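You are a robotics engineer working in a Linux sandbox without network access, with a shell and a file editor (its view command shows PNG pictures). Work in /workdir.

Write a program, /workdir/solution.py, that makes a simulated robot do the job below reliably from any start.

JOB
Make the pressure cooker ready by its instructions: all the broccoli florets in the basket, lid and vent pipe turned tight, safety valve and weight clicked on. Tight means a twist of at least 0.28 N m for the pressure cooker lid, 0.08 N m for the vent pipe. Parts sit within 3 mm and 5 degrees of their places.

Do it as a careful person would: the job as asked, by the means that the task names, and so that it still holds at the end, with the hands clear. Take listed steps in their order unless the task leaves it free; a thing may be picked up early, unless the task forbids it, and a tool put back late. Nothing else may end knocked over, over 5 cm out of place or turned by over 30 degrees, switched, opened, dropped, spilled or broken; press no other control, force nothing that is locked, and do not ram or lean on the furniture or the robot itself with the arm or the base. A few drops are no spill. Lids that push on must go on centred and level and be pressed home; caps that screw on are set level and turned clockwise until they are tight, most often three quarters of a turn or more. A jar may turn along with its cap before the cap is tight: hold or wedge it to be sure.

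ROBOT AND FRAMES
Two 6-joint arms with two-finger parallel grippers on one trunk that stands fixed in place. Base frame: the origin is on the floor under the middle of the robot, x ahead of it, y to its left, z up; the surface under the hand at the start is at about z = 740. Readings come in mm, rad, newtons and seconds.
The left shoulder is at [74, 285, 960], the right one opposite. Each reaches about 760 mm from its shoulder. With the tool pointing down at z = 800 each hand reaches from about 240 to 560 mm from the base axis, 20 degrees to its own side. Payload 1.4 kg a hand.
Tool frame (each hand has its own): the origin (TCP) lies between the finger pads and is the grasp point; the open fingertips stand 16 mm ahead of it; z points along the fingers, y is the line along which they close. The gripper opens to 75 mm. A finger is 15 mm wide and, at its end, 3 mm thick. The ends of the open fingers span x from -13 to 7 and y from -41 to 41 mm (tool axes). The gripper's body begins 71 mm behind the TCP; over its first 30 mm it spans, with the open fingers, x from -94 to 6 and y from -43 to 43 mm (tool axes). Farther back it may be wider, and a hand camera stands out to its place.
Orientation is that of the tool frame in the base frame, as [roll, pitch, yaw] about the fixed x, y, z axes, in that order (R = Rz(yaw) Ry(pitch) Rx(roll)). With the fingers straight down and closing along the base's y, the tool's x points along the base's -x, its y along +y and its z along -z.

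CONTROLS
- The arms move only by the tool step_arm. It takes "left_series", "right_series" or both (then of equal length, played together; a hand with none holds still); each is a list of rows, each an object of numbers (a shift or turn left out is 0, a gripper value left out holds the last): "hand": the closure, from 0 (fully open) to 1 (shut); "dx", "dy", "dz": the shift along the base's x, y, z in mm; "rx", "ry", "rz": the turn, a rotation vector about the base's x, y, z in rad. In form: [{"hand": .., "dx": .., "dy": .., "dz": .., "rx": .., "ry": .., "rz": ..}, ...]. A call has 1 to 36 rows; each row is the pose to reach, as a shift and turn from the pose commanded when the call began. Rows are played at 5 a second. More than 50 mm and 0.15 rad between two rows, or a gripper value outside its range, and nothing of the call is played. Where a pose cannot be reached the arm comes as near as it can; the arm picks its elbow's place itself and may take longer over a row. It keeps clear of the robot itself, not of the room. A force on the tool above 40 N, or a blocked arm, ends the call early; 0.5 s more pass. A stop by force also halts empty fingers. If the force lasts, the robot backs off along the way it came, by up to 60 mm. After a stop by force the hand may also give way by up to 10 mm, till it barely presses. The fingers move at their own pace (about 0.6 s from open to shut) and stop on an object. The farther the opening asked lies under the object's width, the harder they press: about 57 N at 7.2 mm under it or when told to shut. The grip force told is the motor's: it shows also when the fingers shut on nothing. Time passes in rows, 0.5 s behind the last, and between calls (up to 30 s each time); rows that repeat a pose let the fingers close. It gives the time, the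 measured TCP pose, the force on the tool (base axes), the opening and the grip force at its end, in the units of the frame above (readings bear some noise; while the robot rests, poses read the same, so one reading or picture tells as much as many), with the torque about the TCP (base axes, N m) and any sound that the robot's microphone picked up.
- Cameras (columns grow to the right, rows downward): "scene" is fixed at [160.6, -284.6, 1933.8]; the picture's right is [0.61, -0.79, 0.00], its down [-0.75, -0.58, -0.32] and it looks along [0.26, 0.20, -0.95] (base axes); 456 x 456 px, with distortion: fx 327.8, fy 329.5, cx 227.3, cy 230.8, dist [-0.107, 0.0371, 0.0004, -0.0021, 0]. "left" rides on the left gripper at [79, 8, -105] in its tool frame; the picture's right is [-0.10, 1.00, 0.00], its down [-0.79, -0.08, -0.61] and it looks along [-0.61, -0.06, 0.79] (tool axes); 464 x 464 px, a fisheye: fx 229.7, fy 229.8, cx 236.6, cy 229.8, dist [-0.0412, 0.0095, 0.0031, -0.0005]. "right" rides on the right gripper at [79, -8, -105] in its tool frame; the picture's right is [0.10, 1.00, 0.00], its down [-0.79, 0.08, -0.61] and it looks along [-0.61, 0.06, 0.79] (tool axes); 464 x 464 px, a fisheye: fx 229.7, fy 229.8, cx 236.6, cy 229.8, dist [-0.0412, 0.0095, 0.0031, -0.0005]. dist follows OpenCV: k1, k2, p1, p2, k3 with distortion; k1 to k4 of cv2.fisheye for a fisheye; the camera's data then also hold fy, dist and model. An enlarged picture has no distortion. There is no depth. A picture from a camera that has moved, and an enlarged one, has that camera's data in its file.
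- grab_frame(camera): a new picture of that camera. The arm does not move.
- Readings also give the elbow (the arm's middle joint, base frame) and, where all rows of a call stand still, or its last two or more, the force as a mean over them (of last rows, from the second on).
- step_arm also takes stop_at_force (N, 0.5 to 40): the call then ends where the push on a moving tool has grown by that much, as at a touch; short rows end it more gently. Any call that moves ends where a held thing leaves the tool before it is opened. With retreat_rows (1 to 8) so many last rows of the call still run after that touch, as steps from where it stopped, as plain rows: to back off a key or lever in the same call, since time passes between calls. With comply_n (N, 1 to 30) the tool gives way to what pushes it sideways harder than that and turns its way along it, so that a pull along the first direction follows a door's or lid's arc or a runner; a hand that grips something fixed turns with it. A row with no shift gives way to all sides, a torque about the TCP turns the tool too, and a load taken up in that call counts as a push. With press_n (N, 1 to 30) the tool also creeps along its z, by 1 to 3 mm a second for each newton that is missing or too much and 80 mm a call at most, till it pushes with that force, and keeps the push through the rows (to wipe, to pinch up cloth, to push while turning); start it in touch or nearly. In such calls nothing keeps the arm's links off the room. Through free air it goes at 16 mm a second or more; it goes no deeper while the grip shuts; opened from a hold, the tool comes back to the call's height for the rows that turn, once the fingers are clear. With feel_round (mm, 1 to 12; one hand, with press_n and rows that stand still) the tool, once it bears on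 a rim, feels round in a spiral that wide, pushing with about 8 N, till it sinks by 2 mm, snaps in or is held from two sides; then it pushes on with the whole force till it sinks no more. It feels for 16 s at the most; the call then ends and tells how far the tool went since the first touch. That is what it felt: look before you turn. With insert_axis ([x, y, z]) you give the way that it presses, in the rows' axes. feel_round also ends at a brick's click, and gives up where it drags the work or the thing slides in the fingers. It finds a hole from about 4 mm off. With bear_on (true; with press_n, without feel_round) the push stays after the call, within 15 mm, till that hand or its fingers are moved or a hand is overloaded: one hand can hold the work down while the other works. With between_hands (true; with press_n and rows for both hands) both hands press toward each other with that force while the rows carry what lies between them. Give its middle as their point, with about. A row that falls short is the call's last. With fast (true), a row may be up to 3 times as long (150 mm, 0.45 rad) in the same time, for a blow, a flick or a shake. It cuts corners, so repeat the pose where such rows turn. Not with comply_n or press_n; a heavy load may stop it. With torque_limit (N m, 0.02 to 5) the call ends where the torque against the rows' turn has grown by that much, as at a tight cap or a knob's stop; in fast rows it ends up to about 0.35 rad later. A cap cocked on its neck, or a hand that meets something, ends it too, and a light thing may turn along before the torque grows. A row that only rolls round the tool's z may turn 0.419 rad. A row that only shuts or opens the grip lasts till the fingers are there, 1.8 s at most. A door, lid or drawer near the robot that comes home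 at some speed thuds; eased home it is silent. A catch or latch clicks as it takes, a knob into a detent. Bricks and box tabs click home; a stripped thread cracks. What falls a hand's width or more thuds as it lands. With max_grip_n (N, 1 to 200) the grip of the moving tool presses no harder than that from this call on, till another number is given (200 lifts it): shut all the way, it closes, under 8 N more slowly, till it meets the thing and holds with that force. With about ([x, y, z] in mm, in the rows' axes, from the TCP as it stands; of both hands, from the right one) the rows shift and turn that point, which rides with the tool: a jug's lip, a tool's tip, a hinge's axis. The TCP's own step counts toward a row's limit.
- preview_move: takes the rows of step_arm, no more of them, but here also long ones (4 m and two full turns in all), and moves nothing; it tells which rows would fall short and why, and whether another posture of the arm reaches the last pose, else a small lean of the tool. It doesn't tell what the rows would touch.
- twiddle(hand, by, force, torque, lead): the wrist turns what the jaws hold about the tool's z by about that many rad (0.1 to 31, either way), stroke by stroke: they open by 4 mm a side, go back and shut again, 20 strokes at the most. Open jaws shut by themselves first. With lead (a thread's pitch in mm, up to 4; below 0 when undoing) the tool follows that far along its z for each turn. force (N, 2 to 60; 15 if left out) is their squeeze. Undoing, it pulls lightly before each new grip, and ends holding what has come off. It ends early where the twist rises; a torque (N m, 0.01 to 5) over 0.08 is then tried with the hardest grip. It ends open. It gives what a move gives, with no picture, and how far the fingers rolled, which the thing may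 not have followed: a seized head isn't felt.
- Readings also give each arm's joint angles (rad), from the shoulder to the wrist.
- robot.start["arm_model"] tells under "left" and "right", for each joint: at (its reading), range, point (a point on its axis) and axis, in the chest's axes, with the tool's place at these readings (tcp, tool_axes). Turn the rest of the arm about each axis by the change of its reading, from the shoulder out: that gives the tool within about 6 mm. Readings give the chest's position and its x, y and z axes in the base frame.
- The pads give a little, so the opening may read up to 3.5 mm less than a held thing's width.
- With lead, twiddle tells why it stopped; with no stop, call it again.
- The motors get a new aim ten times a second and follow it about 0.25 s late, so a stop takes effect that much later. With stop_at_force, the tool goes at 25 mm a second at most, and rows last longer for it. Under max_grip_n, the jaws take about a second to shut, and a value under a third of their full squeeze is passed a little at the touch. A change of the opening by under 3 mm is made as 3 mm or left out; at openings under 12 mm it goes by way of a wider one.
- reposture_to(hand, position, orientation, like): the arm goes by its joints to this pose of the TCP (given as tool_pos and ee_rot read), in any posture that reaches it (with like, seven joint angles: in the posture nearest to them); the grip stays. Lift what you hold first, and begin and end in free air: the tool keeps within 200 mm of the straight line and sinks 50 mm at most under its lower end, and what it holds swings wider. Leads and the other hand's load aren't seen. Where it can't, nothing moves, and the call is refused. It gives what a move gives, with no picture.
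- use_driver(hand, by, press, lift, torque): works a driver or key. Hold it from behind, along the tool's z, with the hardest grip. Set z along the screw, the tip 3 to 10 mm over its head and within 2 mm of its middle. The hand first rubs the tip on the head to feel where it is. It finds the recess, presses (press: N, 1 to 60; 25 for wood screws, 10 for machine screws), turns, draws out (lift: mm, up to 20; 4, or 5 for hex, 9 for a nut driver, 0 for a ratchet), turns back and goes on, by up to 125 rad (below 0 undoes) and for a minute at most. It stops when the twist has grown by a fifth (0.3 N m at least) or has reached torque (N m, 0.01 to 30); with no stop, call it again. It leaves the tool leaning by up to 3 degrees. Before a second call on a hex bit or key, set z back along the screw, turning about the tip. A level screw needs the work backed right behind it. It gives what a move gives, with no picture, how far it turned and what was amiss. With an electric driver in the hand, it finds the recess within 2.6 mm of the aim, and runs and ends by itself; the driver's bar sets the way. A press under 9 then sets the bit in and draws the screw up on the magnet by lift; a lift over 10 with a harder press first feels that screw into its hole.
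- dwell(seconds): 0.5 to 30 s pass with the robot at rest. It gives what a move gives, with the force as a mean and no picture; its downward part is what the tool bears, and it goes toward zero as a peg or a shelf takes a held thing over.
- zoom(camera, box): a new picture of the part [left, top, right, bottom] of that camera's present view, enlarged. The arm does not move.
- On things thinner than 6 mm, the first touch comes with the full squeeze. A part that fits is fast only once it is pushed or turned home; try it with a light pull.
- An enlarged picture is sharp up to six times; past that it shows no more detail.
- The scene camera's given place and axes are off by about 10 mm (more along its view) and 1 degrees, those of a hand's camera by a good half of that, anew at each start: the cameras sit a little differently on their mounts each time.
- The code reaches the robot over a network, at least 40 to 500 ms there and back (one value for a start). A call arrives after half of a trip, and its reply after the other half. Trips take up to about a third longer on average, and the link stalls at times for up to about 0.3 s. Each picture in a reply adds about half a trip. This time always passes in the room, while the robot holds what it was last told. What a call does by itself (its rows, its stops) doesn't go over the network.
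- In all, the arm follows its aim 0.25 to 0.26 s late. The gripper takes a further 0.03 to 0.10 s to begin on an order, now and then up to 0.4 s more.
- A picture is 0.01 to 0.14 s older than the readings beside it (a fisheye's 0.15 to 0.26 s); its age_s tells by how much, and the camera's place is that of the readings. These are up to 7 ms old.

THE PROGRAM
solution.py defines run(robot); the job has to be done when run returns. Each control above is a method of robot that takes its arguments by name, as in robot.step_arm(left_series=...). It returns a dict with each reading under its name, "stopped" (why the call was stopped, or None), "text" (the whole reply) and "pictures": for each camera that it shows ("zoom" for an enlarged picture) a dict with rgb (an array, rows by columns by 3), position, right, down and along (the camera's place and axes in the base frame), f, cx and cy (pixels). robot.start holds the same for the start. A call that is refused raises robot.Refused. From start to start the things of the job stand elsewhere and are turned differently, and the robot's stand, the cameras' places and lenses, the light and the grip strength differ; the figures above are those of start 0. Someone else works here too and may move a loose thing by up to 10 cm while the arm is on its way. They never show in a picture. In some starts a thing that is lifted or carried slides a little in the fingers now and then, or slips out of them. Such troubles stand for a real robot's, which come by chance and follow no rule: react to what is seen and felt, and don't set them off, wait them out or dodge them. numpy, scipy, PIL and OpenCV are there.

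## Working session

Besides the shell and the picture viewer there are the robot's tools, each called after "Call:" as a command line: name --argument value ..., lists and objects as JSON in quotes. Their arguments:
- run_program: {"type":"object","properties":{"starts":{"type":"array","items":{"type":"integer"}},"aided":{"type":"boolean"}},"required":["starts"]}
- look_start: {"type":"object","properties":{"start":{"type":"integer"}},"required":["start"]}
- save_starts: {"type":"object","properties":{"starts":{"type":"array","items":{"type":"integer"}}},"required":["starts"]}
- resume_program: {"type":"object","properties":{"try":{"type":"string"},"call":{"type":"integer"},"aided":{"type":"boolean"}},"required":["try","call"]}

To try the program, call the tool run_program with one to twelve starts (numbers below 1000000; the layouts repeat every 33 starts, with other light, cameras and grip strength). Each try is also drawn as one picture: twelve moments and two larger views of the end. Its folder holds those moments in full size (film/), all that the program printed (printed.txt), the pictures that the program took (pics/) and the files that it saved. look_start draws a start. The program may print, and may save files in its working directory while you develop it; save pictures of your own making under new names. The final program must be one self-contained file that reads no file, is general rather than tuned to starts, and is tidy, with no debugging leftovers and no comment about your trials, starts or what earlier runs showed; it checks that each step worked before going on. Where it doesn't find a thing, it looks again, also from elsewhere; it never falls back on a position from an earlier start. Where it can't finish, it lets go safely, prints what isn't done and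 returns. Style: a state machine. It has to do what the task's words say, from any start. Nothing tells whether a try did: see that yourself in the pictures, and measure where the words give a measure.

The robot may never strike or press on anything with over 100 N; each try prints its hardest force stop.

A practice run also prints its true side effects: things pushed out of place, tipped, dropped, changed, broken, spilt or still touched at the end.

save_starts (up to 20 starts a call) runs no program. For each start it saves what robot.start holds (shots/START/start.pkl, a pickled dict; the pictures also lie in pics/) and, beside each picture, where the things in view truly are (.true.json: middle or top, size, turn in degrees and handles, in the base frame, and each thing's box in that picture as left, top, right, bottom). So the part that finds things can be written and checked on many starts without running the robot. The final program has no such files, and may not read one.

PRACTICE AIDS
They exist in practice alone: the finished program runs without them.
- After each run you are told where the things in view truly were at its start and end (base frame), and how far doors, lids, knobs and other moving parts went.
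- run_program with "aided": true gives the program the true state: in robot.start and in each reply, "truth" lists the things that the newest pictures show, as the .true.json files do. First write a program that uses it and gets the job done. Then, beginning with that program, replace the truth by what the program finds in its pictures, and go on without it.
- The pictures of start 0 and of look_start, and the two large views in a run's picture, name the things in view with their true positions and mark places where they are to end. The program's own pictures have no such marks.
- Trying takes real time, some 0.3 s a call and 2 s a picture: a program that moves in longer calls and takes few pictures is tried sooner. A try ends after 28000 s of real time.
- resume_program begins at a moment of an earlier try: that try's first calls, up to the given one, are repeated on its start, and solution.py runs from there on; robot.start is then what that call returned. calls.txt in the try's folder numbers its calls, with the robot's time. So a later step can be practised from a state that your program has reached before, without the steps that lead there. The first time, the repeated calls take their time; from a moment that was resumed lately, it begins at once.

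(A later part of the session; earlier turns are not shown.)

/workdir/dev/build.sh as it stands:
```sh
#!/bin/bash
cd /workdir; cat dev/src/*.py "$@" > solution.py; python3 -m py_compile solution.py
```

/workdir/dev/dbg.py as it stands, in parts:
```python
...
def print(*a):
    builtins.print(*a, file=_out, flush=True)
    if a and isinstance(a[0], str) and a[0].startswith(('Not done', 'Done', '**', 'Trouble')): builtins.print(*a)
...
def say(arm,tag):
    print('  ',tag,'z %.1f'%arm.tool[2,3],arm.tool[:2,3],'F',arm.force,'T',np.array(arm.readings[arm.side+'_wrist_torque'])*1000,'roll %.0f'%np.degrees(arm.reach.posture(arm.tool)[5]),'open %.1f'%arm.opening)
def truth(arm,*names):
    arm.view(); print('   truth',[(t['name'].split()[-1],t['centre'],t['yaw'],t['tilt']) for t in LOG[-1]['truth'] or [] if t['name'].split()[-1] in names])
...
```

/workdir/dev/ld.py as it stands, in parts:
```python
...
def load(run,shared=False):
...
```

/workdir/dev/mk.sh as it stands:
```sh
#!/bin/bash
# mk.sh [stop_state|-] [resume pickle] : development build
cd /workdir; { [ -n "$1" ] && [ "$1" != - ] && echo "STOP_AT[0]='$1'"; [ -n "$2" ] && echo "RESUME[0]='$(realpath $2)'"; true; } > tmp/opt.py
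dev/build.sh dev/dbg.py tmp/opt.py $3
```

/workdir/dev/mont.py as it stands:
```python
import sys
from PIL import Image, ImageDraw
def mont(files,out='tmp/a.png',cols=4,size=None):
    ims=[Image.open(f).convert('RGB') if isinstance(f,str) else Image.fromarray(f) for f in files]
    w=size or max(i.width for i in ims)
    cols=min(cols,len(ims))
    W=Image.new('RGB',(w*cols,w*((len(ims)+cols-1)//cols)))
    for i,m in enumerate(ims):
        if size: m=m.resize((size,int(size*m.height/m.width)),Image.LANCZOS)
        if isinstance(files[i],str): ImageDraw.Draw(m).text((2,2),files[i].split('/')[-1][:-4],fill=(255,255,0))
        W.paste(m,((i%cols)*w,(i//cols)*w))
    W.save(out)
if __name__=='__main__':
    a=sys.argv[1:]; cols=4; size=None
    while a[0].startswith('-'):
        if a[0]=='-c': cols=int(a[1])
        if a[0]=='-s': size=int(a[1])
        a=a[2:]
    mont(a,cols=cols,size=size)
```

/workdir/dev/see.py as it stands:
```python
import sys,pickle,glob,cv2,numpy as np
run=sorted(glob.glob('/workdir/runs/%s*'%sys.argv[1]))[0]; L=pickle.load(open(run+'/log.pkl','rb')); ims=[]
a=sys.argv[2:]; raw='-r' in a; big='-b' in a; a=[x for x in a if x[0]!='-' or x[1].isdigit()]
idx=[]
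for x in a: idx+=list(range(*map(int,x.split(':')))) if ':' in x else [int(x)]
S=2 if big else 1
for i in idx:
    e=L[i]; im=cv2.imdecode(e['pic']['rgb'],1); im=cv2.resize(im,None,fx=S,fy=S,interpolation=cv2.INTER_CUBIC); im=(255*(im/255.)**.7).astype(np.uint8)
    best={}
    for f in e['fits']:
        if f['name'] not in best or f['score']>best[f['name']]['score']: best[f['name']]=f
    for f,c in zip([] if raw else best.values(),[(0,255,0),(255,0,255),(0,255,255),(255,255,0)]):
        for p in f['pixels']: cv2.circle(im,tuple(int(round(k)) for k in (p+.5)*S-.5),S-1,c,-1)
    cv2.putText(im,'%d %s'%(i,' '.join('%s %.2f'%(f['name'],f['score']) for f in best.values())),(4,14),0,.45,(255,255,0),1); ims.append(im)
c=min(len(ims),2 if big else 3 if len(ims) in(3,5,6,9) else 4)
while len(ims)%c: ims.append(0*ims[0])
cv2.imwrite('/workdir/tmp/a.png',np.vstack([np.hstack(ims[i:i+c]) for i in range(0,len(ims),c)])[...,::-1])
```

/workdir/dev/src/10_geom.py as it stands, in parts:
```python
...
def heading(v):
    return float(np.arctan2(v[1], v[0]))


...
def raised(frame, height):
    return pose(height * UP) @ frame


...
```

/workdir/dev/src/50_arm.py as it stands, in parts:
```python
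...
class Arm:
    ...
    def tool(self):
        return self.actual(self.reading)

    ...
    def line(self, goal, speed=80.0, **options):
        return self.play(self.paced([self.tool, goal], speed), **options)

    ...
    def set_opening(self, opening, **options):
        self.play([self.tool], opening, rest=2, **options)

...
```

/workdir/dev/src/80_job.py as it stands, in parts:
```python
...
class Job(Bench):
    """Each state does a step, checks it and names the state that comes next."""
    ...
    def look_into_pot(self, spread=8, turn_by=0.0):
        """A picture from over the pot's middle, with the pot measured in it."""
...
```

```bash
cd /workdir && python3 dev/see.py 039_start45 74:78 -r && cp tmp/a.png tmp/b.png; sed -n '/call 29[5-9]\|^29[5-9]\|^30[0-9]/p' runs/039_start45/calls.txt | cut -c1-170 | head -16; cat dev/src/57_search.py | sed -n 1,110p
```

```text
295 555.3 s step_arm
296 555.5 s grab_frame
297 557.2 s step_arm
298 558.5 s step_arm
299 559.9 s step_arm
300 560.1 s grab_frame
301 561.8 s step_arm
302 563.1 s step_arm
303 564.5 s step_arm
304 566.2 s step_arm
305 567.8 s step_arm
306 569.5 s step_arm
307 573.4 s step_arm
308 573.6 s grab_frame
309 576.2 s step_arm


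# ---------------------------------------------------------------- searching the table

CELL = 3.0
GRID = np.stack(np.meshgrid(np.arange(130, 1000, CELL), np.arange(-750, 870, CELL), indexing="ij"), -1)


def plan_view(view, height):
    """The picture laid onto a level plane, and where it shows that plane well."""
    points = np.dstack([GRID, np.full(GRID.shape[:2], height)])
    pixels = view.project(points)
    steep = np.linalg.norm(points - view.eye, axis=-1) < 2.6 * (view.eye[2] - height)
    return view.sample(view.sharp, pixels), view.shows(pixels) & steep


def tints(logs):
    """Red over green, green over blue, and green, as logarithms."""
    return logs @ np.array([[1, 0, 0], [-1, 1, 1], [0, -1, 0]], np.float32)


def table_tint(views):
    """The commonest colour on the table's level before the robot."""
    samples = []
    for view in views:
        image, shown = plan_view(view, TABLE)
        samples.append(tints(image[shown & (np.abs(GRID - [520, 60]) < [200, 450]).all(2)]))
    samples = np.vstack(samples)
    tint = np.median(samples, 0)
    for _ in range(3):
        tint = np.median(samples[np.linalg.norm(samples[:, :2] - tint[:2], axis=1) < 0.2], 0)
    return tint


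def circle_places(view, radius, height, count=4):
    """Where the picture shows circles of about that radius at about that height."""
    image, shown = plan_view(view, height)
    slope = cv2.Sobel(image, cv2.CV_32F, 0, 1) + 1j * cv2.Sobel(image, cv2.CV_32F, 1, 0)
    slope = (slope * slope).sum(2) / ((np.abs(slope) ** 2).sum(2) + 1.0) * shown
    steps = np.arange(-int(1.2 * radius / CELL), int(1.2 * radius / CELL) + 1) * CELL
    offsets, votes = steps[:, None] + 1j * steps, 0
    for scale in (0.93, 1.0, 1.07):
        band = np.exp(-0.5 * ((np.abs(offsets) - scale * radius) / 3) ** 2)
        kernel = band / band.sum() * np.exp(2j * np.angle(offsets))
        votes = np.maximum(votes, sum(cv2.filter2D(part(slope), -1, part(kernel), borderType=cv2.BORDER_CONSTANT)
                                      for part in (np.real, np.imag)))
    tops = (votes == ndimage.maximum_filter(votes, 15)) & (votes > 0.2)
    return GRID[tops][np.argsort(-votes[tops])[:count]]


def coloured_right(view, frame, bands):
    """Whether circles round the thing's middle are as warm in colour, beside the table's, as they should be."""
    for radius, height, least, most in bands:
        pixels = view.project(apply(frame, circle(radius, height)))
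        warmth = (tints(view.sample(view.sharp, pixels)) - view.arm.table_tint)[view.shows(pixels), :2].sum(1)
        if len(warmth) and np.mean((warmth > least) & (warmth < most)) < 0.5:
            return False
    return True


def best_cluster(votes, width):
    """Of (place, merit, ...) tuples, those around the place that has most merit near it."""
    def near(vote):
        return [other for other in votes if flat_distance(vote[0], other[0]) < width]
    return max((near(vote) for vote in votes), key=lambda group: sum(one[1] for one in group), default=[])


def round_sightings(thing, views, others=()):
    """Fits of a big round thing, clear of the others, that agree with each other, as (place, merit, view, fit)."""
    votes = []
    for view in views:
        for x, y in circle_places(view, thing.radius - 2, thing.level + thing.pivot):
            if any(flat_distance((x, y), other.place) < 0.6 * (thing.radius + other.radius) for other in others):
                continue
            found = fit(view, thing.edges, pose([x, y, thing.level]), leeway(18, 18, 0.05), 12, thing.pivot)
            if found.seen > 0.45 and found.score > 0.48 and coloured_right(view, found.frame, thing.bands):
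                merit = (found.score - 0.35) * np.exp(-0.5 * ((found.place[2] - thing.level) / 30) ** 2)
                votes.append((found.place, merit, view, found))
    return best_cluster(votes, 55)


def hidden_by(view, things, margin=4.0):
    """The picture's pixels that those things cover."""
    return view.covered([thing.hull(margin) for thing in things if thing.frame is not None])


def blobs(view, thing, height, hidden=False):
    """Patches of the thing's colour and size, as (place at that height, pixels)."""
    blur = 0.8 if view.fisheye is not None else 2.0
    mask = thing.coloured(tints(view.logs(blur)) - view.arm.table_tint) & (view.clear > 0) & ~np.asarray(hidden)
    count, labels = cv2.connectedComponents(cv2.morphologyEx(mask.astype(np.uint8), cv2.MORPH_CLOSE, np.ones((3, 3))))
    found = []
    for label in 1 + np.flatnonzero(np.bincount(labels.ravel(), minlength=count)[1:] >= 12):
        pixels = np.argwhere(labels == label)[:, ::-1].astype(float)
        middle = pixels.mean(0)
        ray, right, down = view.rays(middle + [[0, 0], [1, 0], [0, 1]])
        place = view.on_level(middle, height)
        area = len(pixels) * norm(np.cross(right - ray, down - ray)) * norm(place - view.eye) ** 2
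        narrow, wide = np.linalg.eigvalsh(np.cov(pixels.T) + np.eye(2) / 12)
        compact = wide < 12 * narrow and len(pixels) > 7 * np.sqrt(narrow * wide)
        if ray[2] < -0.15 and compact and thing.area[0] < area < thing.area[1]:
            found.append((place, pixels))
    return found


def small_sightings(thing, views, covers, chart):
    """Places on the table where a small thing seems to be, the likeliest first."""
    votes = []
    for view in views:
        for place, _ in blobs(view, thing, TABLE + 3 + thing.pivot, hidden_by(view, covers)):
```

View /workdir/tmp/b.png

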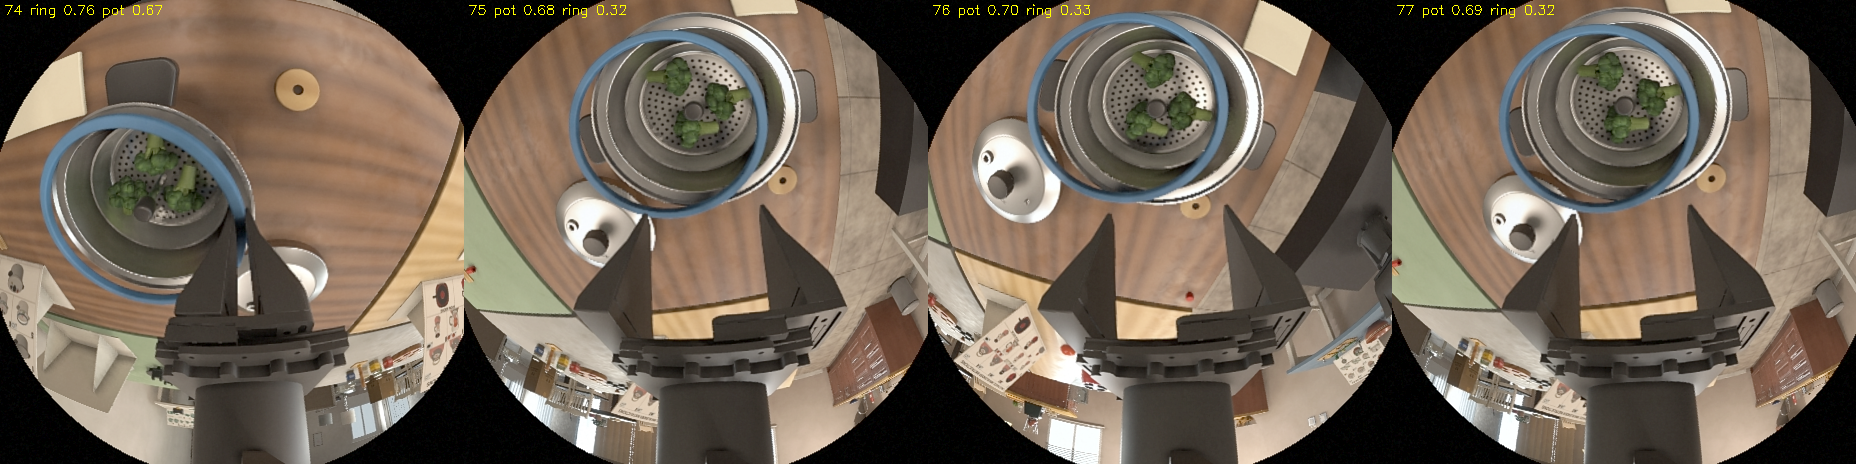

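```bash
cd /workdir && awk '/== put_ring/{f=1} /== put_lid/{f=0} f' runs/039_start47/debug.txt | awk '!($1 in s && $1 ~ /^#/ && s[$1]==$2){print} {s[$1]=$2}' | cut -c1-170 | sed -n '6,40p'; echo; awk '/== put_ring/{f=1} /== tighten_lid/{f=0} f' runs/039_start19/debug.txt | awk '!($1 in s && $1 ~ /^#/ && s[$1]==$2){print} {s[$1]=$2}' | cut -c1-170 | sed -n '8,60p'
```

```text
   #60 ring s0.83 v0.72 at [ 506.2 -345.2  783.7] tilt [0.1 0.5] d [ 4.6  0.9 -0. ] true [500.0, -342.0, 787.0] y-87 t0 err [ 6.2 -3.1  1.2]
   #61 ring s0.81 v0.72 at [320.   42.2 773.5] tilt [ 0.4 -0.8] d [ 0.2  0.  -0.5] true [313.0, 42.0, 776.0] y-37 t1 err [7.  0.2 2. ]
   plan ring: left cost 3.6 lean 0 roll -2 spot None
   #62 ring s0.76 v0.93 at [318.9  39.8 747.4] tilt [ 0.7 -0.5] d [-0.1 -2.2 -0.6] true [312.0, 41.0, 752.0] y-37 t0 err [ 7.  -1.2 -0.1]
   #63 ring s0.76 v0.88 at [317.9  40.2 747.8] tilt [ 0.8 -0.4] d [-1.1  0.4  0.3] true [312.0, 41.0, 752.0] y-37 t0 err [ 6.  -0.8  0.3]
   shut 6.4 force 42.7 moved [-0.1  0.2 -0.2] F [-1.   1.2  0. ]
   #64 ring s0.80 v0.78 at [318.8  38.8 775.9] tilt [ 0.1 -0.2] d [ 1.1 -2.5  0.3] true [312.0, 39.0, 781.0] y-37 t0 err [ 6.8 -0.2 -0.6]
   #65 ring s0.76 v0.78 at [414.8 231.8 877.4] tilt [0.2 0.5] d [ 0.2 -0.2  0.3] true [406.0, 234.0, 882.0] y0 t1 err [ 8.8 -2.2 -0.1]
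   #65 pot s0.65 v0.69 at [414.  233.8 739.9] tilt [ 0.2 -0.1] d [-2.   1.8 -1.8] true [407.0, 236.0, 797.0] y1 t0 err [ 7.1 -2.3 -0.1]
   #66 ring s0.73 v0.78 at [414.7 232.8 867.9] tilt [0.1 0. ] d [-0.   0.1 -0.1] true [406.0, 235.0, 872.0] y0 t0 err [ 8.7 -2.2  0.4]
   #66 pot s0.63 v0.60 at [414.5 234.1 739.6] tilt [ 0.  -0.1] d [ 0.1  0.6 -0.3] true [407.0, 236.0, 797.0] y1 t0 err [ 7.5 -2.  -0.4]
   #67 pot s0.61 v1.00 at [414.1 233.8 740.6] tilt [-0. -0.] d [-0.4 -0.   1. ] true [407.0, 236.0, 797.0] y1 t0 err [ 7.1 -2.2  0.6]
   #68 pot s0.61 v1.00 at [414.2 234.  740.7] tilt [0. 0.] d [0.1 0.2 0.1] true [407.0, 236.0, 797.0] y1 t0 err [ 7.3 -2.   0.7]
   #68 ring s0.66 v1.00 at [435.4 230.8 851.4] tilt [-0.2  0.4] d [20.5 -3.9  0.7] true [425.0, 233.0, 858.0] y13 t4 err [10.3 -2.1 -2.1]
   seated ring [ 21.2  -2.4 110.7] 0.43510779456297843
   shut 0.0 force 39.7 moved [ 0.1  2.4 -0.3] F [-0.8  0.9 11.5]
Trouble: the ring did not get to its seat.
== recover call 248 cpu 40
   #69 pot s0.61 v1.00 at [414.1 234.3 740.3] tilt [ 0. -0.] d [-0.2  0.3 -0.4] true [407.0, 236.0, 797.0] y0 t0 err [ 7.1 -1.7  0.3]
== put_ring call 252 cpu 40
   #70 pot s0.61 v1.00 at [413.9 233.5 740.1] tilt [ 0. -0.] d [-0.2 -0.7 -0.2] true [407.0, 236.0, 797.0] y0 t0 err [ 6.9 -2.5  0.1]
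   #70 ring s0.69 v1.00 at [433.8 229.2 851.3] tilt [-0.4  0.4] d [19.  -4.8  1.3] true [424.0, 233.0, 858.0] y10 t4 err [ 9.8 -3.8 -2.2]
   seated ring [ 20.   -3.6 111.3] 0.5556027088314313
   shut 7.4 force 28.7 moved [-0.5 -1.  -0.1] F [ 2.3 -0.6  7.2]
   #71 pot s0.52 v1.00 at [410.7 231.8 740.2] tilt [ 0.1 -0.1] d [-3.2 -1.7  0.1] true [403.0, 234.0, 797.0] y-1 t0 err [ 7.8 -2.2  0.2]
   #71 ring s0.72 v1.00 at [419.8 222.8 851.8] tilt [-0.1  0.6] d [  5.1 -10.4   1.6] true [411.0, 227.0, 857.0] y2 t2 err [ 8.8 -4.1 -0.7]
   seated ring [  9.2  -8.6 111.7] 0.6650248874146937
   shut 7.4 force 27.1 moved [ 0.2 -1.3 -0.1] F [-0.6 -0.2  3.5]
   #72 pot s0.67 v1.00 at [411.3 232.6 739.2] tilt [-0.2 -0.2] d [ 0.4  0.8 -1. ] true [403.0, 234.0, 797.0] y-1 t0 err [ 8.1 -1.6 -0.8]
   #72 ring s0.74 v1.00 at [410.1 232.5 850.7] tilt [ 0.  -0.2] d [-2.1  1.9  1.5] true [402.0, 235.0, 854.0] y5 t0 err [ 8.1 -2.5  1.2]
   seated ring [ -0.9   0.2 111.5] 0.19388870032105993

   plan ring: left cost 7.5 lean 0 roll -85 spot None
   #76 ring s0.79 v0.93 at [558.4  18.8 738.5] tilt [ 0.1 -0.3] d [-3.6  3.8 -1.5] true [556.0, 19.0, 744.0] y-65 t0 err [ 2.4 -0.2 -1. ]
   #77 ring s0.79 v0.88 at [558.9  19.7 739. ] tilt [ 0.1 -0.1] d [0.3 1.  0.4] true [556.0, 19.0, 744.0] y-65 t0 err [ 2.9  0.7 -0.5]
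   shut 6.5 force 49.1 moved [-0.8  0.9  0. ] F [-2.9  0.3  5.2]
   #78 ring s0.82 v0.78 at [556.3  17.6 766.3] tilt [-0.  -0.1] d [-2.6 -2.9 -0.1] true [554.0, 16.0, 770.0] y-68 t0 err [2.3 1.6 0.8]
   #79 ring s0.77 v0.78 at [384.8 197.7 874. ] tilt [-0.3 -0.5] d [ 0.5  0.2 -0.4] true [383.0, 197.0, 879.0] y15 t1 err [ 1.7  0.7 -0.5]
   #79 pot s0.55 v0.65 at [382.1 197.2 738.5] tilt [ 0.2 -0.3] d [-0.6 -1.9 -0.5] true [383.0, 196.0, 797.0] y153 t0 err [-0.8  0.9 -1.5]
   #80 ring s0.76 v0.78 at [382.2 195.9 864.8] tilt [ 0.2 -0.1] d [ 0.1  0.  -0.3] true [381.0, 195.0, 871.0] y16 t0 err [ 1.3  0.9 -1.7]
   #80 pot s0.60 v0.57 at [381.7 196.8 737.7] tilt [ 0.2 -0.2] d [-0.7  0.2 -0.7] true [383.0, 196.0, 797.0] y153 t0 err [-1.1  0.6 -2.3]
   #81 pot s0.60 v0.96 at [381.2 195.3 737.2] tilt [ 0.2 -0. ] d [-0.9 -1.1 -0.5] true [382.0, 195.0, 797.0] y153 t0 err [-0.7  0.2 -2.8]
   #81 ring s0.74 v0.97 at [382.6 196.2 849.2] tilt [0.2 0.2] d [ 0.2 -0.5  2. ] true [382.0, 197.0, 854.0] y16 t0 err [ 0.6 -0.8 -0.3]
   seated ring [  0.5   1.4 112. ] 0.2656106903581689
== put_lid call 321 cpu 44
   plan lid: left cost 12.2 lean 30 roll 4 spot (array([544., 420., 740.]), '')
   #82 lid s0.62 v1.00 at [646.6 343.4 742.6] tilt [0.4 0.1] d [ 5.9 -3.1  2.6] true [642.0, 344.0, 769.0] y38 t0 err [ 4.8 -0.6  2.6]
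   #83 lid s0.63 v0.94 at [647.3 342.9 743.5] tilt [ 0.1 -0.1] d [ 0.5 -0.6  1.3] true [642.0, 344.0, 769.0] y38 t0 err [ 5.3 -1.1  3.5]
   shut 42.6 force 58.6 moved [-0.7  0.5 -1.5] F [-2.1  0.1  0.4]
   #84 lid s0.62 v0.84 at [640.1 342.2 766.5] tilt [1. 0.] d [ 0.4 -0.3  1.1] true [635.0, 343.0, 792.0] y38 t1 err [ 5.6 -0.8  3.5]
   #85 lid s0.64 v0.84 at [542.4 417.  767.3] tilt [0.1 0.3] d [0.  0.1 0. ] true [537.0, 417.0, 793.0] y39 t1 err [5.5 0.2 3.3]
   plan lid: left cost 1.0 lean 0 roll -89 spot None
   #86 lid s0.69 v0.92 at [542.2 418.7 739.1] tilt [-0.2  0. ] d [-1.8 -1.3 -0.9] true [539.0, 421.0, 769.0] y39 t0 err [ 3.1 -2.3 -0.9]
   #87 lid s0.67 v0.90 at [541.4 419.6 739.7] tilt [-0.2 -0. ] d [-0.8  0.9  0.6] true [539.0, 421.0, 769.0] y39 t0 err [ 2.3 -1.5 -0.3]
   shut 42.6 force 59.2 moved [-0.3 -0.   0.1] F [5.1 0.1 4.3]
   #88 lid s0.70 v0.77 at [538.4 418.4 764.5] tilt [0.4 0.4] d [-0.3  0.4  0.8] true [536.0, 419.0, 792.0] y39 t1 err [ 2.6 -0.4  1.5]
   #89 lid s0.53 v0.77 at [414.4 310.1 881. ] tilt [ 0.8 -0.1] d [-0.2 -0.1  0.3] true [413.0, 312.0, 909.0] y103 t0 err [ 1.8 -2.   1. ]
   #89 ring s0.75 v0.57 at [381.7 195.2 850.3] tilt [ 0.  -0.2] d [-0.9 -1.   1.1] true [382.0, 197.0, 854.0] y16 t0 err [-0.3 -1.8  0.8]
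   #90 lid s0.60 v0.77 at [380.  193.4 877.2] tilt [-0.5  0. ] d [ 0.  -0.   0.1] true [377.0, 194.0, 906.0] y102 t1 err [ 2.8 -0.6  0.2]
   !! stopped left stopped in row 10 (left hand): the force on the tool changed by as much as was asked; the commanded pose now lies on the row's line, as far along as th
   lid down at 112.63999855495092 [0.1 0.3 2.5] stopped in row 10 (left hand): the force on the tool changed by as much as was asked; the commanded pose now lies on the r
   #91 lid s0.54 v0.95 at [382.6 194.5 850. ] tilt [-1.1 -0.1] d [ 0.4 -0.5  4.8] true [379.0, 195.0, 879.0] y102 t2 err [ 3.1 -0.6  0. ]
   lid [  0.    0.  112.8] 1.071061674807173 101.28653947621096
   plan lid: left cost 8.9 lean 1 roll -0 spot (array([544., 420., 740.]), '')
   #92 lid s0.62 v0.93 at [382.8 193.1 849.6] tilt [-0.9  0.1] d [ 0.5 -1.3 -0.5] true [379.0, 195.0, 879.0] y102 t2 err [ 3.3 -1.8 -0.4]
   #93 lid s0.60 v0.90 at [382.3 194.1 849.5] tilt [-0.9  0.1] d [-0.1  0.9  0.3] true [379.0, 195.0, 879.0] y102 t2 err [ 2.8 -0.9 -0.5]
   shut 42.9 force 58.9 moved [ 0.5  1.1 -1.2] F [ 0.3 -0.1  1.2]
   #94 lid s0.60 v0.76 at [384.  193.8 877.7] tilt [-0.6  0.2] d [ 0.  -0.3  1.6] true [382.0, 195.0, 907.0] y102 t1 err [ 1.7 -1.1 -0.3]
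   #95 lid s0.69 v0.76 at [545.1 420.  764. ] tilt [-0.1  0.6] d [ 0.2 -0.1 -0.2] true [543.0, 421.0, 792.0] y41 t1 err [ 2.  -0.7  1. ]
Trouble: the lid lay askew.
== recover call 383 cpu 49
   #96 pot s0.65 v0.96 at [382.5 196.2 737.8] tilt [ 0.1 -0.1] d [1.9 2.  0.5] true [381.0, 195.0, 797.0] y154 t0 err [ 1.6  1.1 -2.2]
== put_ring call 385 cpu 49
   #97 pot s0.65 v0.97 at [382.2 195.1 737.6] tilt [ 0.1 -0.1] d [-0.4 -1.  -0.2] true [381.0, 195.0, 797.0] y154 t0 err [ 1.3 -0.  -2.4]
   #97 ring s0.77 v1.00 at [383.6 194.7 848.8] tilt [0.2 0. ] d [ 0.1 -1.3  1.2] true [383.0, 195.0, 854.0] y15 t0 err [ 0.7 -0.3 -0.7]
   seated ring [  1.2   0.4 111.2] 0.1329844505865242
== put_lid call 387 cpu 49
   plan lid: left cost 1.0 lean 0 roll -89 spot None
   #98 lid s0.70 v0.93 at [544.5 419.5 738.9] tilt [-0.1 -0.1] d [ 0.5 -0.5 -1.1] true [542.0, 421.0, 769.0] y41 t0 err [ 2.5 -1.5 -1.1]
   #99 lid s0.68 v0.90 at [544.1 419.4 739.7] tilt [-0.2 -0.1] d [-0.4 -0.1  0.7] true [542.0, 421.0, 769.0] y41 t0 err [ 2.  -1.6 -0.3]
   shut 42.9 force 58.2 moved [-0.4 -0.4  0.1] F [ 0.6  0.5 -0.6]
   #100 lid s0.70 v0.78 at [542.9 416.9 764.7] tilt [0.4 0.4] d [-0.3  0.1 -1.5] true [541.0, 419.0, 793.0] y41 t1 err [ 2.1 -1.9  0.7]
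   #101 lid s0.57 v0.78 at [419.6 311.1 883.4] tilt [ 0.4 -0. ] d [-0.1 -0.1  0.3] true [418.0, 313.0, 912.0] y104 t0 err [ 1.8 -2.   0.4]
   #101 ring s0.70 v0.57 at [383.5 193.1 849.5] tilt [ 0.3 -0.4] d [-0.2 -1.6  0.8] true [383.0, 195.0, 854.0] y15 t0 err [ 0.5 -1.9  0. ]
   #102 lid s0.60 v0.77 at [382.1 193.4 875.8] tilt [ 0.5 -0.1] d [-0. -0.  0.] true [381.0, 193.0, 905.0] y104 t0 err [ 1.3  0.4 -0.2]
```

```bash
cd /workdir && for f in runs/0[23]*/debug.txt; do s=$(grep 'seated ring' $f | head -3 | sed 's/.*ring //; s/\] .*/]/' | tr '\n' ' '); [ -n "$s" ] && echo "$(echo $f | cut -d/ -f2) $s"; done | tail -42; sed -n '226,240p' runs/039_start47/calls.txt; grep -n '~~' runs/039_start47/debug.txt runs/039_start45/debug.txt | cut -c1-200 | head
```

```text
022_start11 [  1.1   1.6 113.7] 
022_start2 [  1.1  -2.2 111.9] [  0.7  -2.2 111.2] 
022_start33 [ -0.2  -1.2 110.6] 
024_start1 [  0.8   0.9 111.2] 
024_start3 [ -2.5  -1.7 111.4] [ -1.5   0.1 111.9] 
024_start41 [ -0.6  -0.4 109.8] 
024_start5 [  1.2   1.2 111.4] 
024_start6 [ -1.    0.3 110. ] 
026_start10 [ -1.5  -1.4 111.4] 
026_start34 [ -0.5  -0.6 112.9] 
026_start7 [  1.7   2.7 110.2] [ -1.   -0.7 111.1] 
027_start37 [ -1.1   0.6 111.1] 
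027_start40 [  1.3  -0.9 110.9] 
027_start43 [  1.   -2.1 109.3] 
029_start40 [  0.3   1.6 110.8] 
029_start9 [ -1.1  -1.9 109.6] 
030_start4 [ -0.3  -0.5 110.4] 
030_start41 [  0.9  -0.9 110.3] 
030_start6 [ -0.8  -1.  110.8] 
033_start36 [  1.4   1.2 110.6] 
033_start4 [  0.3  -1.  110.2] 
033_start67 [ -0.2   0.  111. ] 
037_start38 [  0.9  -0.7 112.1] 
037_start4 [  0.5  -1.4 110. ] 
037_start44 [ -0.2   0.8 110.6] [  0.4   0.7 109.5] 
037_start76 [ -0.4   1.  109.9] 
038_start12 [  0.5   1.1 109.9] 
038_start13 [ -0.3   0.6 111. ] 
038_start14 [ -0.8   0.5 113.5] 
038_start15 [ -0.3   0.7 111.1] 
038_start16 [ -2.1  -1.8 110.1] [ -0.9  -0.4 110.7] 
039_start18 [ -1.6  -2.3 110.1] [ -0.5  -0.9 110.7] 
039_start19 [  0.5   1.4 112. ] [  1.2   0.4 111.2] 
039_start20 [  0.8  -1.7 109.9] 
039_start47 [ 21.2  -2.4 110.7] [ 20.   -3.6 111.3] [  9.2  -8.6 111.7] 
039_start50 [  2.2   0.8 111.2] 
226 420.2 s step_arm
227 420.4 s grab_frame
228 424.7 s step_arm
229 424.9 s grab_frame
230 426.7 s step_arm
231 426.9 s grab_frame
232 428.6 s step_arm
233 429.9 s step_arm
234 431.8 s step_arm
235 433.3 s step_arm
236 435.0 s step_arm
237 438.9 s step_arm
238 439.1 s grab_frame
239 441.2 s step_arm
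240 441.4 s grab_frame
runs/039_start47/debug.txt:362:   ~~ ['heard: snap']
runs/039_start47/debug.txt:475:   ~~ ['heard: snap']
```

```bash
cd /workdir && sed -n 1,118p dev/src/20_kin.py | grep -n "FINGER\|def \|HAND" ; sed -n '/^def fingertips/,/^$/p;/^def hand_shape/,/^$/p;/^def finger_edges/,/^$/p;/^def ring_edges/,/^$/p;/^def pot_edges/,/^$/p' dev/src/*.py
```

```text
6:WRIST_DROP, HAND_LENGTH, HAND_CRANK = 73.9, 166.4, 45.0
7:FINGERTIP = 16.0
15:    def __init__(self, foot):
18:    def distance(self, place):
21:    def bearing(self, place):
24:    def posture(self, tools):
25:        cross = tools[..., :3, :] @ [-HAND_CRANK, 0, -HAND_LENGTH, 1] - self.foot
35:    def tool(self, posture):
39:        return pose(cross + axes @ [HAND_CRANK, 0, HAND_LENGTH], axes)
42:    def fold(radius, height, pitch):
51:    def joints(self, tool):
63:    def forearm(self, tools):
72:    def slack(self, tools, wrist_error=0.0, roll_error=0.0):
82:def hand_shape(opening):
100:def carried(tools, balls):
105:def fingertips(opening):
110:def hand_blocks(opening):
def hand_shape(opening):
    """Balls (x, y, z, radius, allowance) in the tool frame that fill the fingers, the gripper's body and the camera.

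def fingertips(opening):
    """The foremost corners of the fingers in the tool frame."""
    return np.array([(x, side * (opening / 2 + 1), z) for x, z in ((6.8, 16.8), (-4.6, 16.7), (-19, 0)) for side in (-1, 1)])

def finger_edges(opening):
    corners = np.array([(6.6, 0.0, 16.9), (8.1, 1.7, 14.0), (8.7, 6.4, -13.4), (9.5, 21.8, -51.7),
                        (-4.6, 0.0, 16.7), (-19.2, 0.0, 0.0), (-34.0, 0.1, -17.6)])
    rows = []
    for side in (-1, 1):
        points = (corners + [0, opening / 2, 0]) * [1, side, 1]
        for a, b, count, weight, outward in ((0, 1, 4, 3, UP), (1, 2, 14, 1, (0, side, 0)), (2, 3, 24, 1, (0, side, 0)),
                                             (0, 4, 4, 1, (0, -side, 0)), (4, 5, 8, 1, (0, -side, 0)),
                                             (5, 6, 10, 1, (0, -side, 0))):
            share = (np.arange(count)[:, None] + 0.5) / count
            rows.append(edges(points[a] + share * (points[b] - points[a]), unit(points[b] - points[a]), outward,
                              (0.8, 0.2, -0.3), weight))
    return np.vstack(rows)

def pot_edges(eye):
    return np.vstack([rim(92, 113.5, GREY), rim(77, 110, ANY)])

def ring_edges(eye):
    rows = hoop(83.6, 4.5, 5, eye, BLUE)
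    outward = unit(rows[:, :3] * [1, 1, 0])
    rows[:, :3] += 1.5 * np.sign(np.sum(rows[:, 6:9] * outward, 1, keepdims=True)) * outward + 2 * np.sign(rows[:, 8:9]) * UP
    return rows
```

```bash
cd /workdir && ls runs/039_start47/*ring* runs/039_start45/*ring* && cat > dev/e14.py <<'E'


_leave = Job.leave_in_pot
def _leave_logged(self, thing, tool):
    arm = self.left
    def tell(tag):
        say(arm, tag); print('     yaw %.1f' % np.degrees(heading(arm.tool[:, 0]))); truth(arm, 'ring', 'pot')
    tell('before')
    arm.line(tool, 25.0, stop_at_force=14); tell('down')
    arm.set_opening(thing.release, max_grip_n=200); tell('open')
    arm.held = None
    for k in range(3):
        arm.line(raised(arm.tool, 10), 60.0); tell('up')
    self.look_into_pot(); tell('looked')
    raise SystemExit
Job.leave_in_pot = _leave_logged
E
dev/mk.sh - runs/039_start47/state_*_put_ring.pkl 2>&1 | head -2; ls runs/039_start47/ | grep ring
```

```text
runs/039_start45/state_260_put_ring.pkl
runs/039_start45/state_314_put_ring.pkl
runs/039_start45/state_364_put_ring.pkl
runs/039_start45/state_415_put_ring.pkl
runs/039_start47/state_196_put_ring.pkl
runs/039_start47/state_252_put_ring.pkl
SyntaxError: source code string cannot contain null bytes
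state_196_put_ring.pkl
state_252_put_ring.pkl
```

```bash
cd /workdir && dev/mk.sh - runs/039_start47/state_196_put_ring.pkl dev/e14.py && echo ok
```

```text
ok
```

Call:
resume_program --try "039_start47" --call 196 --aided true

```text
start 47: the program ran to its end; ended at 443 s after 51 calls; force stops 0; side effects: none; picture: runs/040_start47/film.png
truly, at the start (base frame, mm): pressure cooker pot middle [551.0, 62.0, 797.0], turned 81.0 degrees; steamer trivet middle [317.0, 218.0, 752.0], turned -71.0 degrees; steamer basket middle [301.0, -209.0, 777.0], turned -85.0 degrees; broccoli floret middle [308.0, 81.0, 768.0], turned -94.0 degrees; broccoli floret middle [303.0, 6.0, 769.0], turned -94.0 degrees; broccoli floret middle [252.0, -53.0, 759.0], turned 152.0 degrees; sealing ring middle [495.0, -342.0, 759.0], turned -91.0 degrees; pressure cooker lid middle [624.0, 351.0, 769.0], turned 84.0 degrees; safety valve middle [339.0, 458.0, 750.0], turned 107.0 degrees; vent pipe middle [368.0, -410.0, 748.0], turned -89.0 degrees; pressure weight middle [295.0, -410.0, 756.0], turned 45.0 degrees; valve holder middle [310.0, 360.0, 744.0], turned -90.0 degrees; long drying board middle [495.0, -342.0, 747.0], turned -91.0 degrees; cream prep board middle [308.0, 6.0, 744.0], turned -94.0 degrees
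truly, at the end (base frame, mm): pressure cooker pot middle [407.0, 236.0, 797.0], turned 1.0 degrees; steamer basket middle [406.0, 237.0, 808.0], turned -38.0 degrees; broccoli floret middle [422.0, 275.0, 794.0], turned 170.0 degrees; broccoli floret middle [368.0, 239.0, 795.0], turned -87.0 degrees; broccoli floret middle [411.0, 193.0, 791.0], turned 14.0 degrees; sealing ring middle [405.0, 237.0, 854.0], turned 0.0 degrees; pressure cooker lid middle [624.0, 351.0, 769.0], turned 84.0 degrees; safety valve middle [339.0, 458.0, 750.0], turned 107.0 degrees; vent pipe middle [368.0, -410.0, 748.0], turned -89.0 degrees; pressure weight middle [295.0, -410.0, 756.0], turned 45.0 degrees; cream prep board middle [307.0, 9.0, 744.0], turned -96.0 degrees; valve holder middle [310.0, 360.0, 744.0], turned -90.0 degrees; long drying board middle [496.0, -342.0, 747.0], turned -90.0 degrees
```

```bash
cd /workdir && grep -v '^   #' runs/040_start47/debug.txt | cut -c1-200 | tail -28; grep '#.* ring' runs/040_start47/debug.txt | tail -2 | cut -c1-150
```

```text
   resume gap 0.10000000000002274
== put_ring call 196 cpu 1
   plan ring: right cost 14.9 lean 0 roll 4 spot (array([319.,  42., 748.]), '')
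   shut 6.6 force 36.9 moved [-1.3  0.3  0.4] F [1.3 0.1 0.7]
   plan ring: left cost 3.6 lean 0 roll -2 spot None
   shut 6.7 force 42.4 moved [ 0.6 -0.6  0.9] F [-0.9  0.5  0.8]
   before z 886.0 [382.1 157.2] F [-0.6  1.2 -1.1] T [-40.  10.  20.] roll 1 open 6.6
     yaw 157.9
   truth [('pot', [407.0, 236.0, 797.0], 1.0, 0), ('ring', [406.0, 236.0, 872.0], 0.0, 1)]
   down z 872.2 [381.2 158.4] F [-0.3 -1.2 -0.1] T [ 0. 40. 20.] roll 1 open 6.6
     yaw 158.0
   truth [('pot', [407.0, 236.0, 797.0], 1.0, 0), ('ring', [405.0, 236.0, 858.0], 0.0, 0)]
   open z 872.2 [382.4 161. ] F [-1.4  1.4  0.6] T [ 30. -20.  10.] roll 1 open 16.6
     yaw 157.7
   truth [('pot', [407.0, 236.0, 797.0], 1.0, 0), ('ring', [405.0, 237.0, 854.0], 0.0, 0)]
   up z 880.8 [382.2 160.4] F [ 1.2  0.4 -0.9] T [ 40. -60. -20.] roll 1 open 16.6
     yaw 157.7
   truth [('pot', [407.0, 236.0, 797.0], 1.0, 0), ('ring', [405.0, 237.0, 854.0], 0.0, 0)]
   up z 890.0 [381.2 160.1] F [-0.1  0.9 -1.2] T [  0. -20.   0.] roll 1 open 16.6
     yaw 157.6
   truth [('pot', [407.0, 236.0, 797.0], 1.0, 0), ('ring', [405.0, 237.0, 854.0], 0.0, 0)]
   up z 900.0 [381.8 160.3] F [-0.3  0.9 -1.2] T [  0. -20. -10.] roll 1 open 16.6
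     yaw 157.7
   truth [('pot', [407.0, 236.0, 797.0], 1.0, 0), ('ring', [405.0, 237.0, 854.0], 0.0, 0)]
   looked z 937.0 [404.4 173.2] F [-0.4  0.  -0.1] T [-10.  20. -10.] roll -73 open 74.6
     yaw 80.4
   truth [('pot', [407.0, 236.0, 797.0], 1.0, 0), ('ring', [405.0, 237.0, 854.0], 0.0, 0)]
   #8 ring s0.73 v0.82 at [414.8 233.3 867. ] tilt [-0.1 -0.1] d [ 0.8 -0.3  0. ] true [406.0, 236.0, 871.0] y0 t1 err [ 8.8 -2.7  0.5]
   #8 ring s0.73 v0.82 at [414.9 233.5 866.6] tilt [-0.4 -0. ] d [-1.6  1.  -0.9] true [406.0, 236.0, 871.0] y0 t1 err [ 8.9 -2.5  0.1]
```

```bash
cd /workdir && cat > tmp/c6.py <<'E'
exec(open('dev/ld.py').read())
for run,idx in (('039_start45',(73,74,75)),('039_start47',(65,66,67)),('039_start50',None),('039_start20',None)):
    L=load(run)
    if idx is None:
        k=[i for i,e in enumerate(L) if e['tag']=='put_ring']; idx=k[-3:]
    for i in idx:
        e=L[i]; T=e['arm'].tool; r=[t for t in e['truth'] if 'ring' in t['name']][0]
        print(run,i,e['call'],'t',e['t'],T[:3,3].round(1),'yaw %.0f lean %.0f'%(np.degrees(heading(T[:,0])),np.degrees(np.arccos(-T[2,2]))),'open',e['opening'],r['centre'],r['yaw'],r['tilt'])
E
python3 tmp/c6.py; ls runs/039_start45/film runs/039_start47/film; sed -n '296,308p' runs/039_start45/calls.txt | tr '\n' ';'
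```

```text
039_start45 73 296 t None [400.  347.8 885.8] yaw -174 lean 1 open 6.9 [403.0, 273.0, 873.0] 12.0 1
039_start45 74 300 t None [400.4 345.7 885. ] yaw -174 lean 1 open 6.9 [404.0, 271.0, 871.0] 13.0 1
039_start45 75 308 t None [423.8 324.9 938.2] yaw -100 lean 0 open 75.0 [434.0, 278.0, 858.0] 37.0 0
039_start47 65 229 t None [380.9 156.3 895.8] yaw 158 lean 1 open 6.4 [406.0, 234.0, 882.0] 0.0 1
039_start47 66 231 t None [380.8 157.1 885.7] yaw 158 lean 1 open 6.4 [406.0, 235.0, 872.0] 0.0 0
039_start47 67 238 t None [403.9 174.3 937.3] yaw 80 lean 0 open 75.0 [425.0, 233.0, 858.0] 13.0 4
039_start50 67 262 t None [373.7 -34.6 787.5] yaw 120 lean 1 open 7.5 [447.0, 3.0, 772.0] -76.0 0
039_start50 68 264 t None [411.  269.7 894.2] yaw 177 lean 1 open 7.5 [420.0, 351.0, 880.0] -19.0 0
039_start50 69 271 t None [427.4 292.7 936.8] yaw 100 lean 0 open 74.7 [418.0, 351.0, 854.0] -19.0 0
039_start20 64 224 t None [391.8   9.4 793.3] yaw 140 lean 2 open 7.0 [342.0, -60.0, 778.0] -30.0 3
039_start20 65 226 t None [369.  332.5 893.8] yaw -177 lean 1 open 7.0 [382.0, 243.0, 879.0] 13.0 1
039_start20 66 233 t None [437.6 248.8 941.5] yaw 180 lean 0 open 74.9 [382.0, 245.0, 854.0] 13.0 0
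runs/039_start45/film:
00_0s.png
01_22s.png
02_82s.png
03_112s.png
04_168s.png
05_210s.png
06_291s.png
07_370s.png
08_514s.png
09_636s.png
10_831s.png
11_908s.png

runs/039_start47/film:
00_0s.png
01_43s.png
02_101s.png
03_151s.png
04_218s.png
05_304s.png
06_425s.png
07_584s.png
08_805s.png
09_941s.png
10_1106s.png
11_1232s.png
296 555.5 s grab_frame;297 557.2 s step_arm;298 558.5 s step_arm;299 559.9 s step_arm;300 560.1 s grab_frame;301 561.8 s step_arm;302 563.1 s step_arm;303 564.5 s step_arm;304 566.2 s step_arm;305 567.8 s step_arm;306 569.5 s step_arm;307 573.4 s step_arm;308 573.6 s grab_frame;
```

```bash
cd /workdir && cat > solution.py <<'E'
def run(robot):
    s = robot.start
    print({k: v for k, v in s.items() if k.startswith('left_') and 'joint' not in k})
    print(s.get('text', '')[:600])
    r = robot.grab_frame(camera='left')
    print([(t['name'], t['centre'], t['yaw'], t['tilt']) for t in r['truth'] if 'ring' in t['name']])
E
```

```text
(no output)
```

Call:
resume_program --try "039_start47" --call 236 --aided true

```text
start 47: the program ran to its end; ended at 435 s after 1 calls; force stops 0; side effects: none; picture: runs/041_start47/film.png
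truly, at the start (base frame, mm): pressure cooker pot middle [551.0, 62.0, 797.0], turned 81.0 degrees; steamer trivet middle [317.0, 218.0, 752.0], turned -71.0 degrees; steamer basket middle [301.0, -209.0, 777.0], turned -85.0 degrees; broccoli floret middle [308.0, 81.0, 768.0], turned -94.0 degrees; broccoli floret middle [303.0, 6.0, 769.0], turned -94.0 degrees; broccoli floret middle [252.0, -53.0, 759.0], turned 152.0 degrees; sealing ring middle [495.0, -342.0, 759.0], turned -91.0 degrees; pressure cooker lid middle [624.0, 351.0, 769.0], turned 84.0 degrees; safety valve middle [339.0, 458.0, 750.0], turned 107.0 degrees; vent pipe middle [368.0, -410.0, 748.0], turned -89.0 degrees; pressure weight middle [295.0, -410.0, 756.0], turned 45.0 degrees; valve holder middle [310.0, 360.0, 744.0], turned -90.0 degrees; long drying board middle [495.0, -342.0, 747.0], turned -91.0 degrees; cream prep board middle [308.0, 6.0, 744.0], turned -94.0 degrees
truly, at the end (base frame, mm): pressure cooker pot middle [407.0, 236.0, 797.0], turned 1.0 degrees; steamer basket middle [406.0, 237.0, 808.0], turned -38.0 degrees; broccoli floret middle [422.0, 275.0, 794.0], turned 170.0 degrees; broccoli floret middle [368.0, 239.0, 795.0], turned -87.0 degrees; broccoli floret middle [411.0, 193.0, 791.0], turned 14.0 degrees; sealing ring middle [406.0, 237.0, 854.0], turned 0.0 degrees; pressure cooker lid middle [624.0, 351.0, 769.0], turned 84.0 degrees; safety valve middle [339.0, 458.0, 750.0], turned 107.0 degrees; vent pipe middle [368.0, -410.0, 748.0], turned -89.0 degrees; pressure weight middle [295.0, -410.0, 756.0], turned 45.0 degrees; cream prep board middle [306.0, 9.0, 744.0], turned -95.0 degrees; valve holder middle [310.0, 360.0, 744.0], turned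 -90.0 degrees; long drying board middle [496.0, -342.0, 747.0], turned -90.0 degrees
{'left_tool_pos': [374.4, 167.5, 897.2], 'left_ee_rot': [-3.133, -0.066, 2.73], 'left_wrist_force': [0.4, 0.2, 0.0], 'left_wrist_torque': [0.01, -0.01, -0.02], 'left_opening': 17.5, 'left_gripper_force': 0.0, 'left_elbow': [202.9, 240.1, 1187.0]}
t: 435.0
left_tool_pos: [374.4, 167.5, 897.2]
left_ee_rot: [-3.133, -0.066, 2.73]
left_wrist_force: [0.4, 0.2, 0.0]
left_wrist_torque: [0.01, -0.01, -0.02]
left_opening: 17.5
left_gripper_force: 0.0
left_joint angles: [0.396, 0.536, 0.0, 1.487, 1.185, 1.562, -0.016]
left_elbow: [202.9, 240.1, 1187.0]
right_tool_pos: [212.0, -454.0, 1007.9]
right_ee_rot: [-3.134, 0.085, 2.403]
right_wrist_force: [0.2, -0.2, 0.6]
right_wrist_torque: [-0.03, 0.01, -0.02]
right_opening: 17.5
right_gripper_force: 0.0
right_joint angles: [-0.78, -0.117, 0.0, 1.813, 1.36, 1.574, -0.042]
right_elbow: [51.9, -292.0, 12
[('sealing ring', [406.0, 237.0, 854.0], 0.0, 0)]
```

Call:
resume_program --try "039_start47" --call 237 --aided true

```text
start 47: the program ran to its end; ended at 439 s after 1 calls; force stops 0; side effects: none; picture: runs/042_start47/film.png
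truly, at the start (base frame, mm): pressure cooker pot middle [551.0, 62.0, 797.0], turned 81.0 degrees; steamer trivet middle [317.0, 218.0, 752.0], turned -71.0 degrees; steamer basket middle [301.0, -209.0, 777.0], turned -85.0 degrees; broccoli floret middle [308.0, 81.0, 768.0], turned -94.0 degrees; broccoli floret middle [303.0, 6.0, 769.0], turned -94.0 degrees; broccoli floret middle [252.0, -53.0, 759.0], turned 152.0 degrees; sealing ring middle [495.0, -342.0, 759.0], turned -91.0 degrees; pressure cooker lid middle [624.0, 351.0, 769.0], turned 84.0 degrees; safety valve middle [339.0, 458.0, 750.0], turned 107.0 degrees; vent pipe middle [368.0, -410.0, 748.0], turned -89.0 degrees; pressure weight middle [295.0, -410.0, 756.0], turned 45.0 degrees; valve holder middle [310.0, 360.0, 744.0], turned -90.0 degrees; long drying board middle [495.0, -342.0, 747.0], turned -91.0 degrees; cream prep board middle [308.0, 6.0, 744.0], turned -94.0 degrees
truly, at the end (base frame, mm): pressure cooker pot middle [407.0, 236.0, 797.0], turned 1.0 degrees; steamer basket middle [406.0, 237.0, 808.0], turned -38.0 degrees; broccoli floret middle [422.0, 275.0, 794.0], turned 170.0 degrees; broccoli floret middle [368.0, 239.0, 795.0], turned -87.0 degrees; broccoli floret middle [411.0, 193.0, 791.0], turned 14.0 degrees; sealing ring middle [406.0, 237.0, 854.0], turned 0.0 degrees; pressure cooker lid middle [624.0, 351.0, 769.0], turned 84.0 degrees; safety valve middle [339.0, 458.0, 750.0], turned 107.0 degrees; vent pipe middle [368.0, -410.0, 748.0], turned -89.0 degrees; pressure weight middle [295.0, -410.0, 756.0], turned 45.0 degrees; cream prep board middle [306.0, 9.0, 744.0], turned -95.0 degrees; valve holder middle [310.0, 360.0, 744.0], turned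 -90.0 degrees; long drying board middle [496.0, -342.0, 747.0], turned -90.0 degrees
{'left_tool_pos': [397.3, 180.9, 932.8], 'left_ee_rot': [-3.082, 0.005, 1.38], 'left_wrist_force': [2.5, -0.8, 1.1], 'left_wrist_torque': [-0.01, 0.02, 0.0], 'left_opening': 75.0, 'left_gripper_force': 0.0, 'left_elbow': [176.9, 244.1, 1200.0]}
t: 438.9
left_tool_pos: [397.3, 180.9, 932.8]
left_ee_rot: [-3.082, 0.005, 1.38]
left_wrist_force: [2.5, -0.8, 1.1]
left_wrist_torque: [-0.01, 0.02, 0.0]
left_opening: 75.0
left_gripper_force: 0.0
left_joint angles: [0.45, 0.428, 0.0, 1.491, 1.279, 1.552, -1.311]
left_elbow: [176.9, 244.1, 1200.0]
right_tool_pos: [212.0, -454.0, 1007.9]
right_ee_rot: [-3.134, 0.085, 2.403]
right_wrist_force: [0.2, -0.2, 0.6]
right_wrist_torque: [-0.03, 0.01, -0.02]
right_opening: 17.5
right_gripper_force: 0.0
right_joint angles: [-0.78, -0.117, 0.0, 1.813, 1.36, 1.574, -0.042]
right_elbow: [51.9, -292.0, 1221.
[('sealing ring', [406.0, 237.0, 854.0], 0.0, 0)]
```

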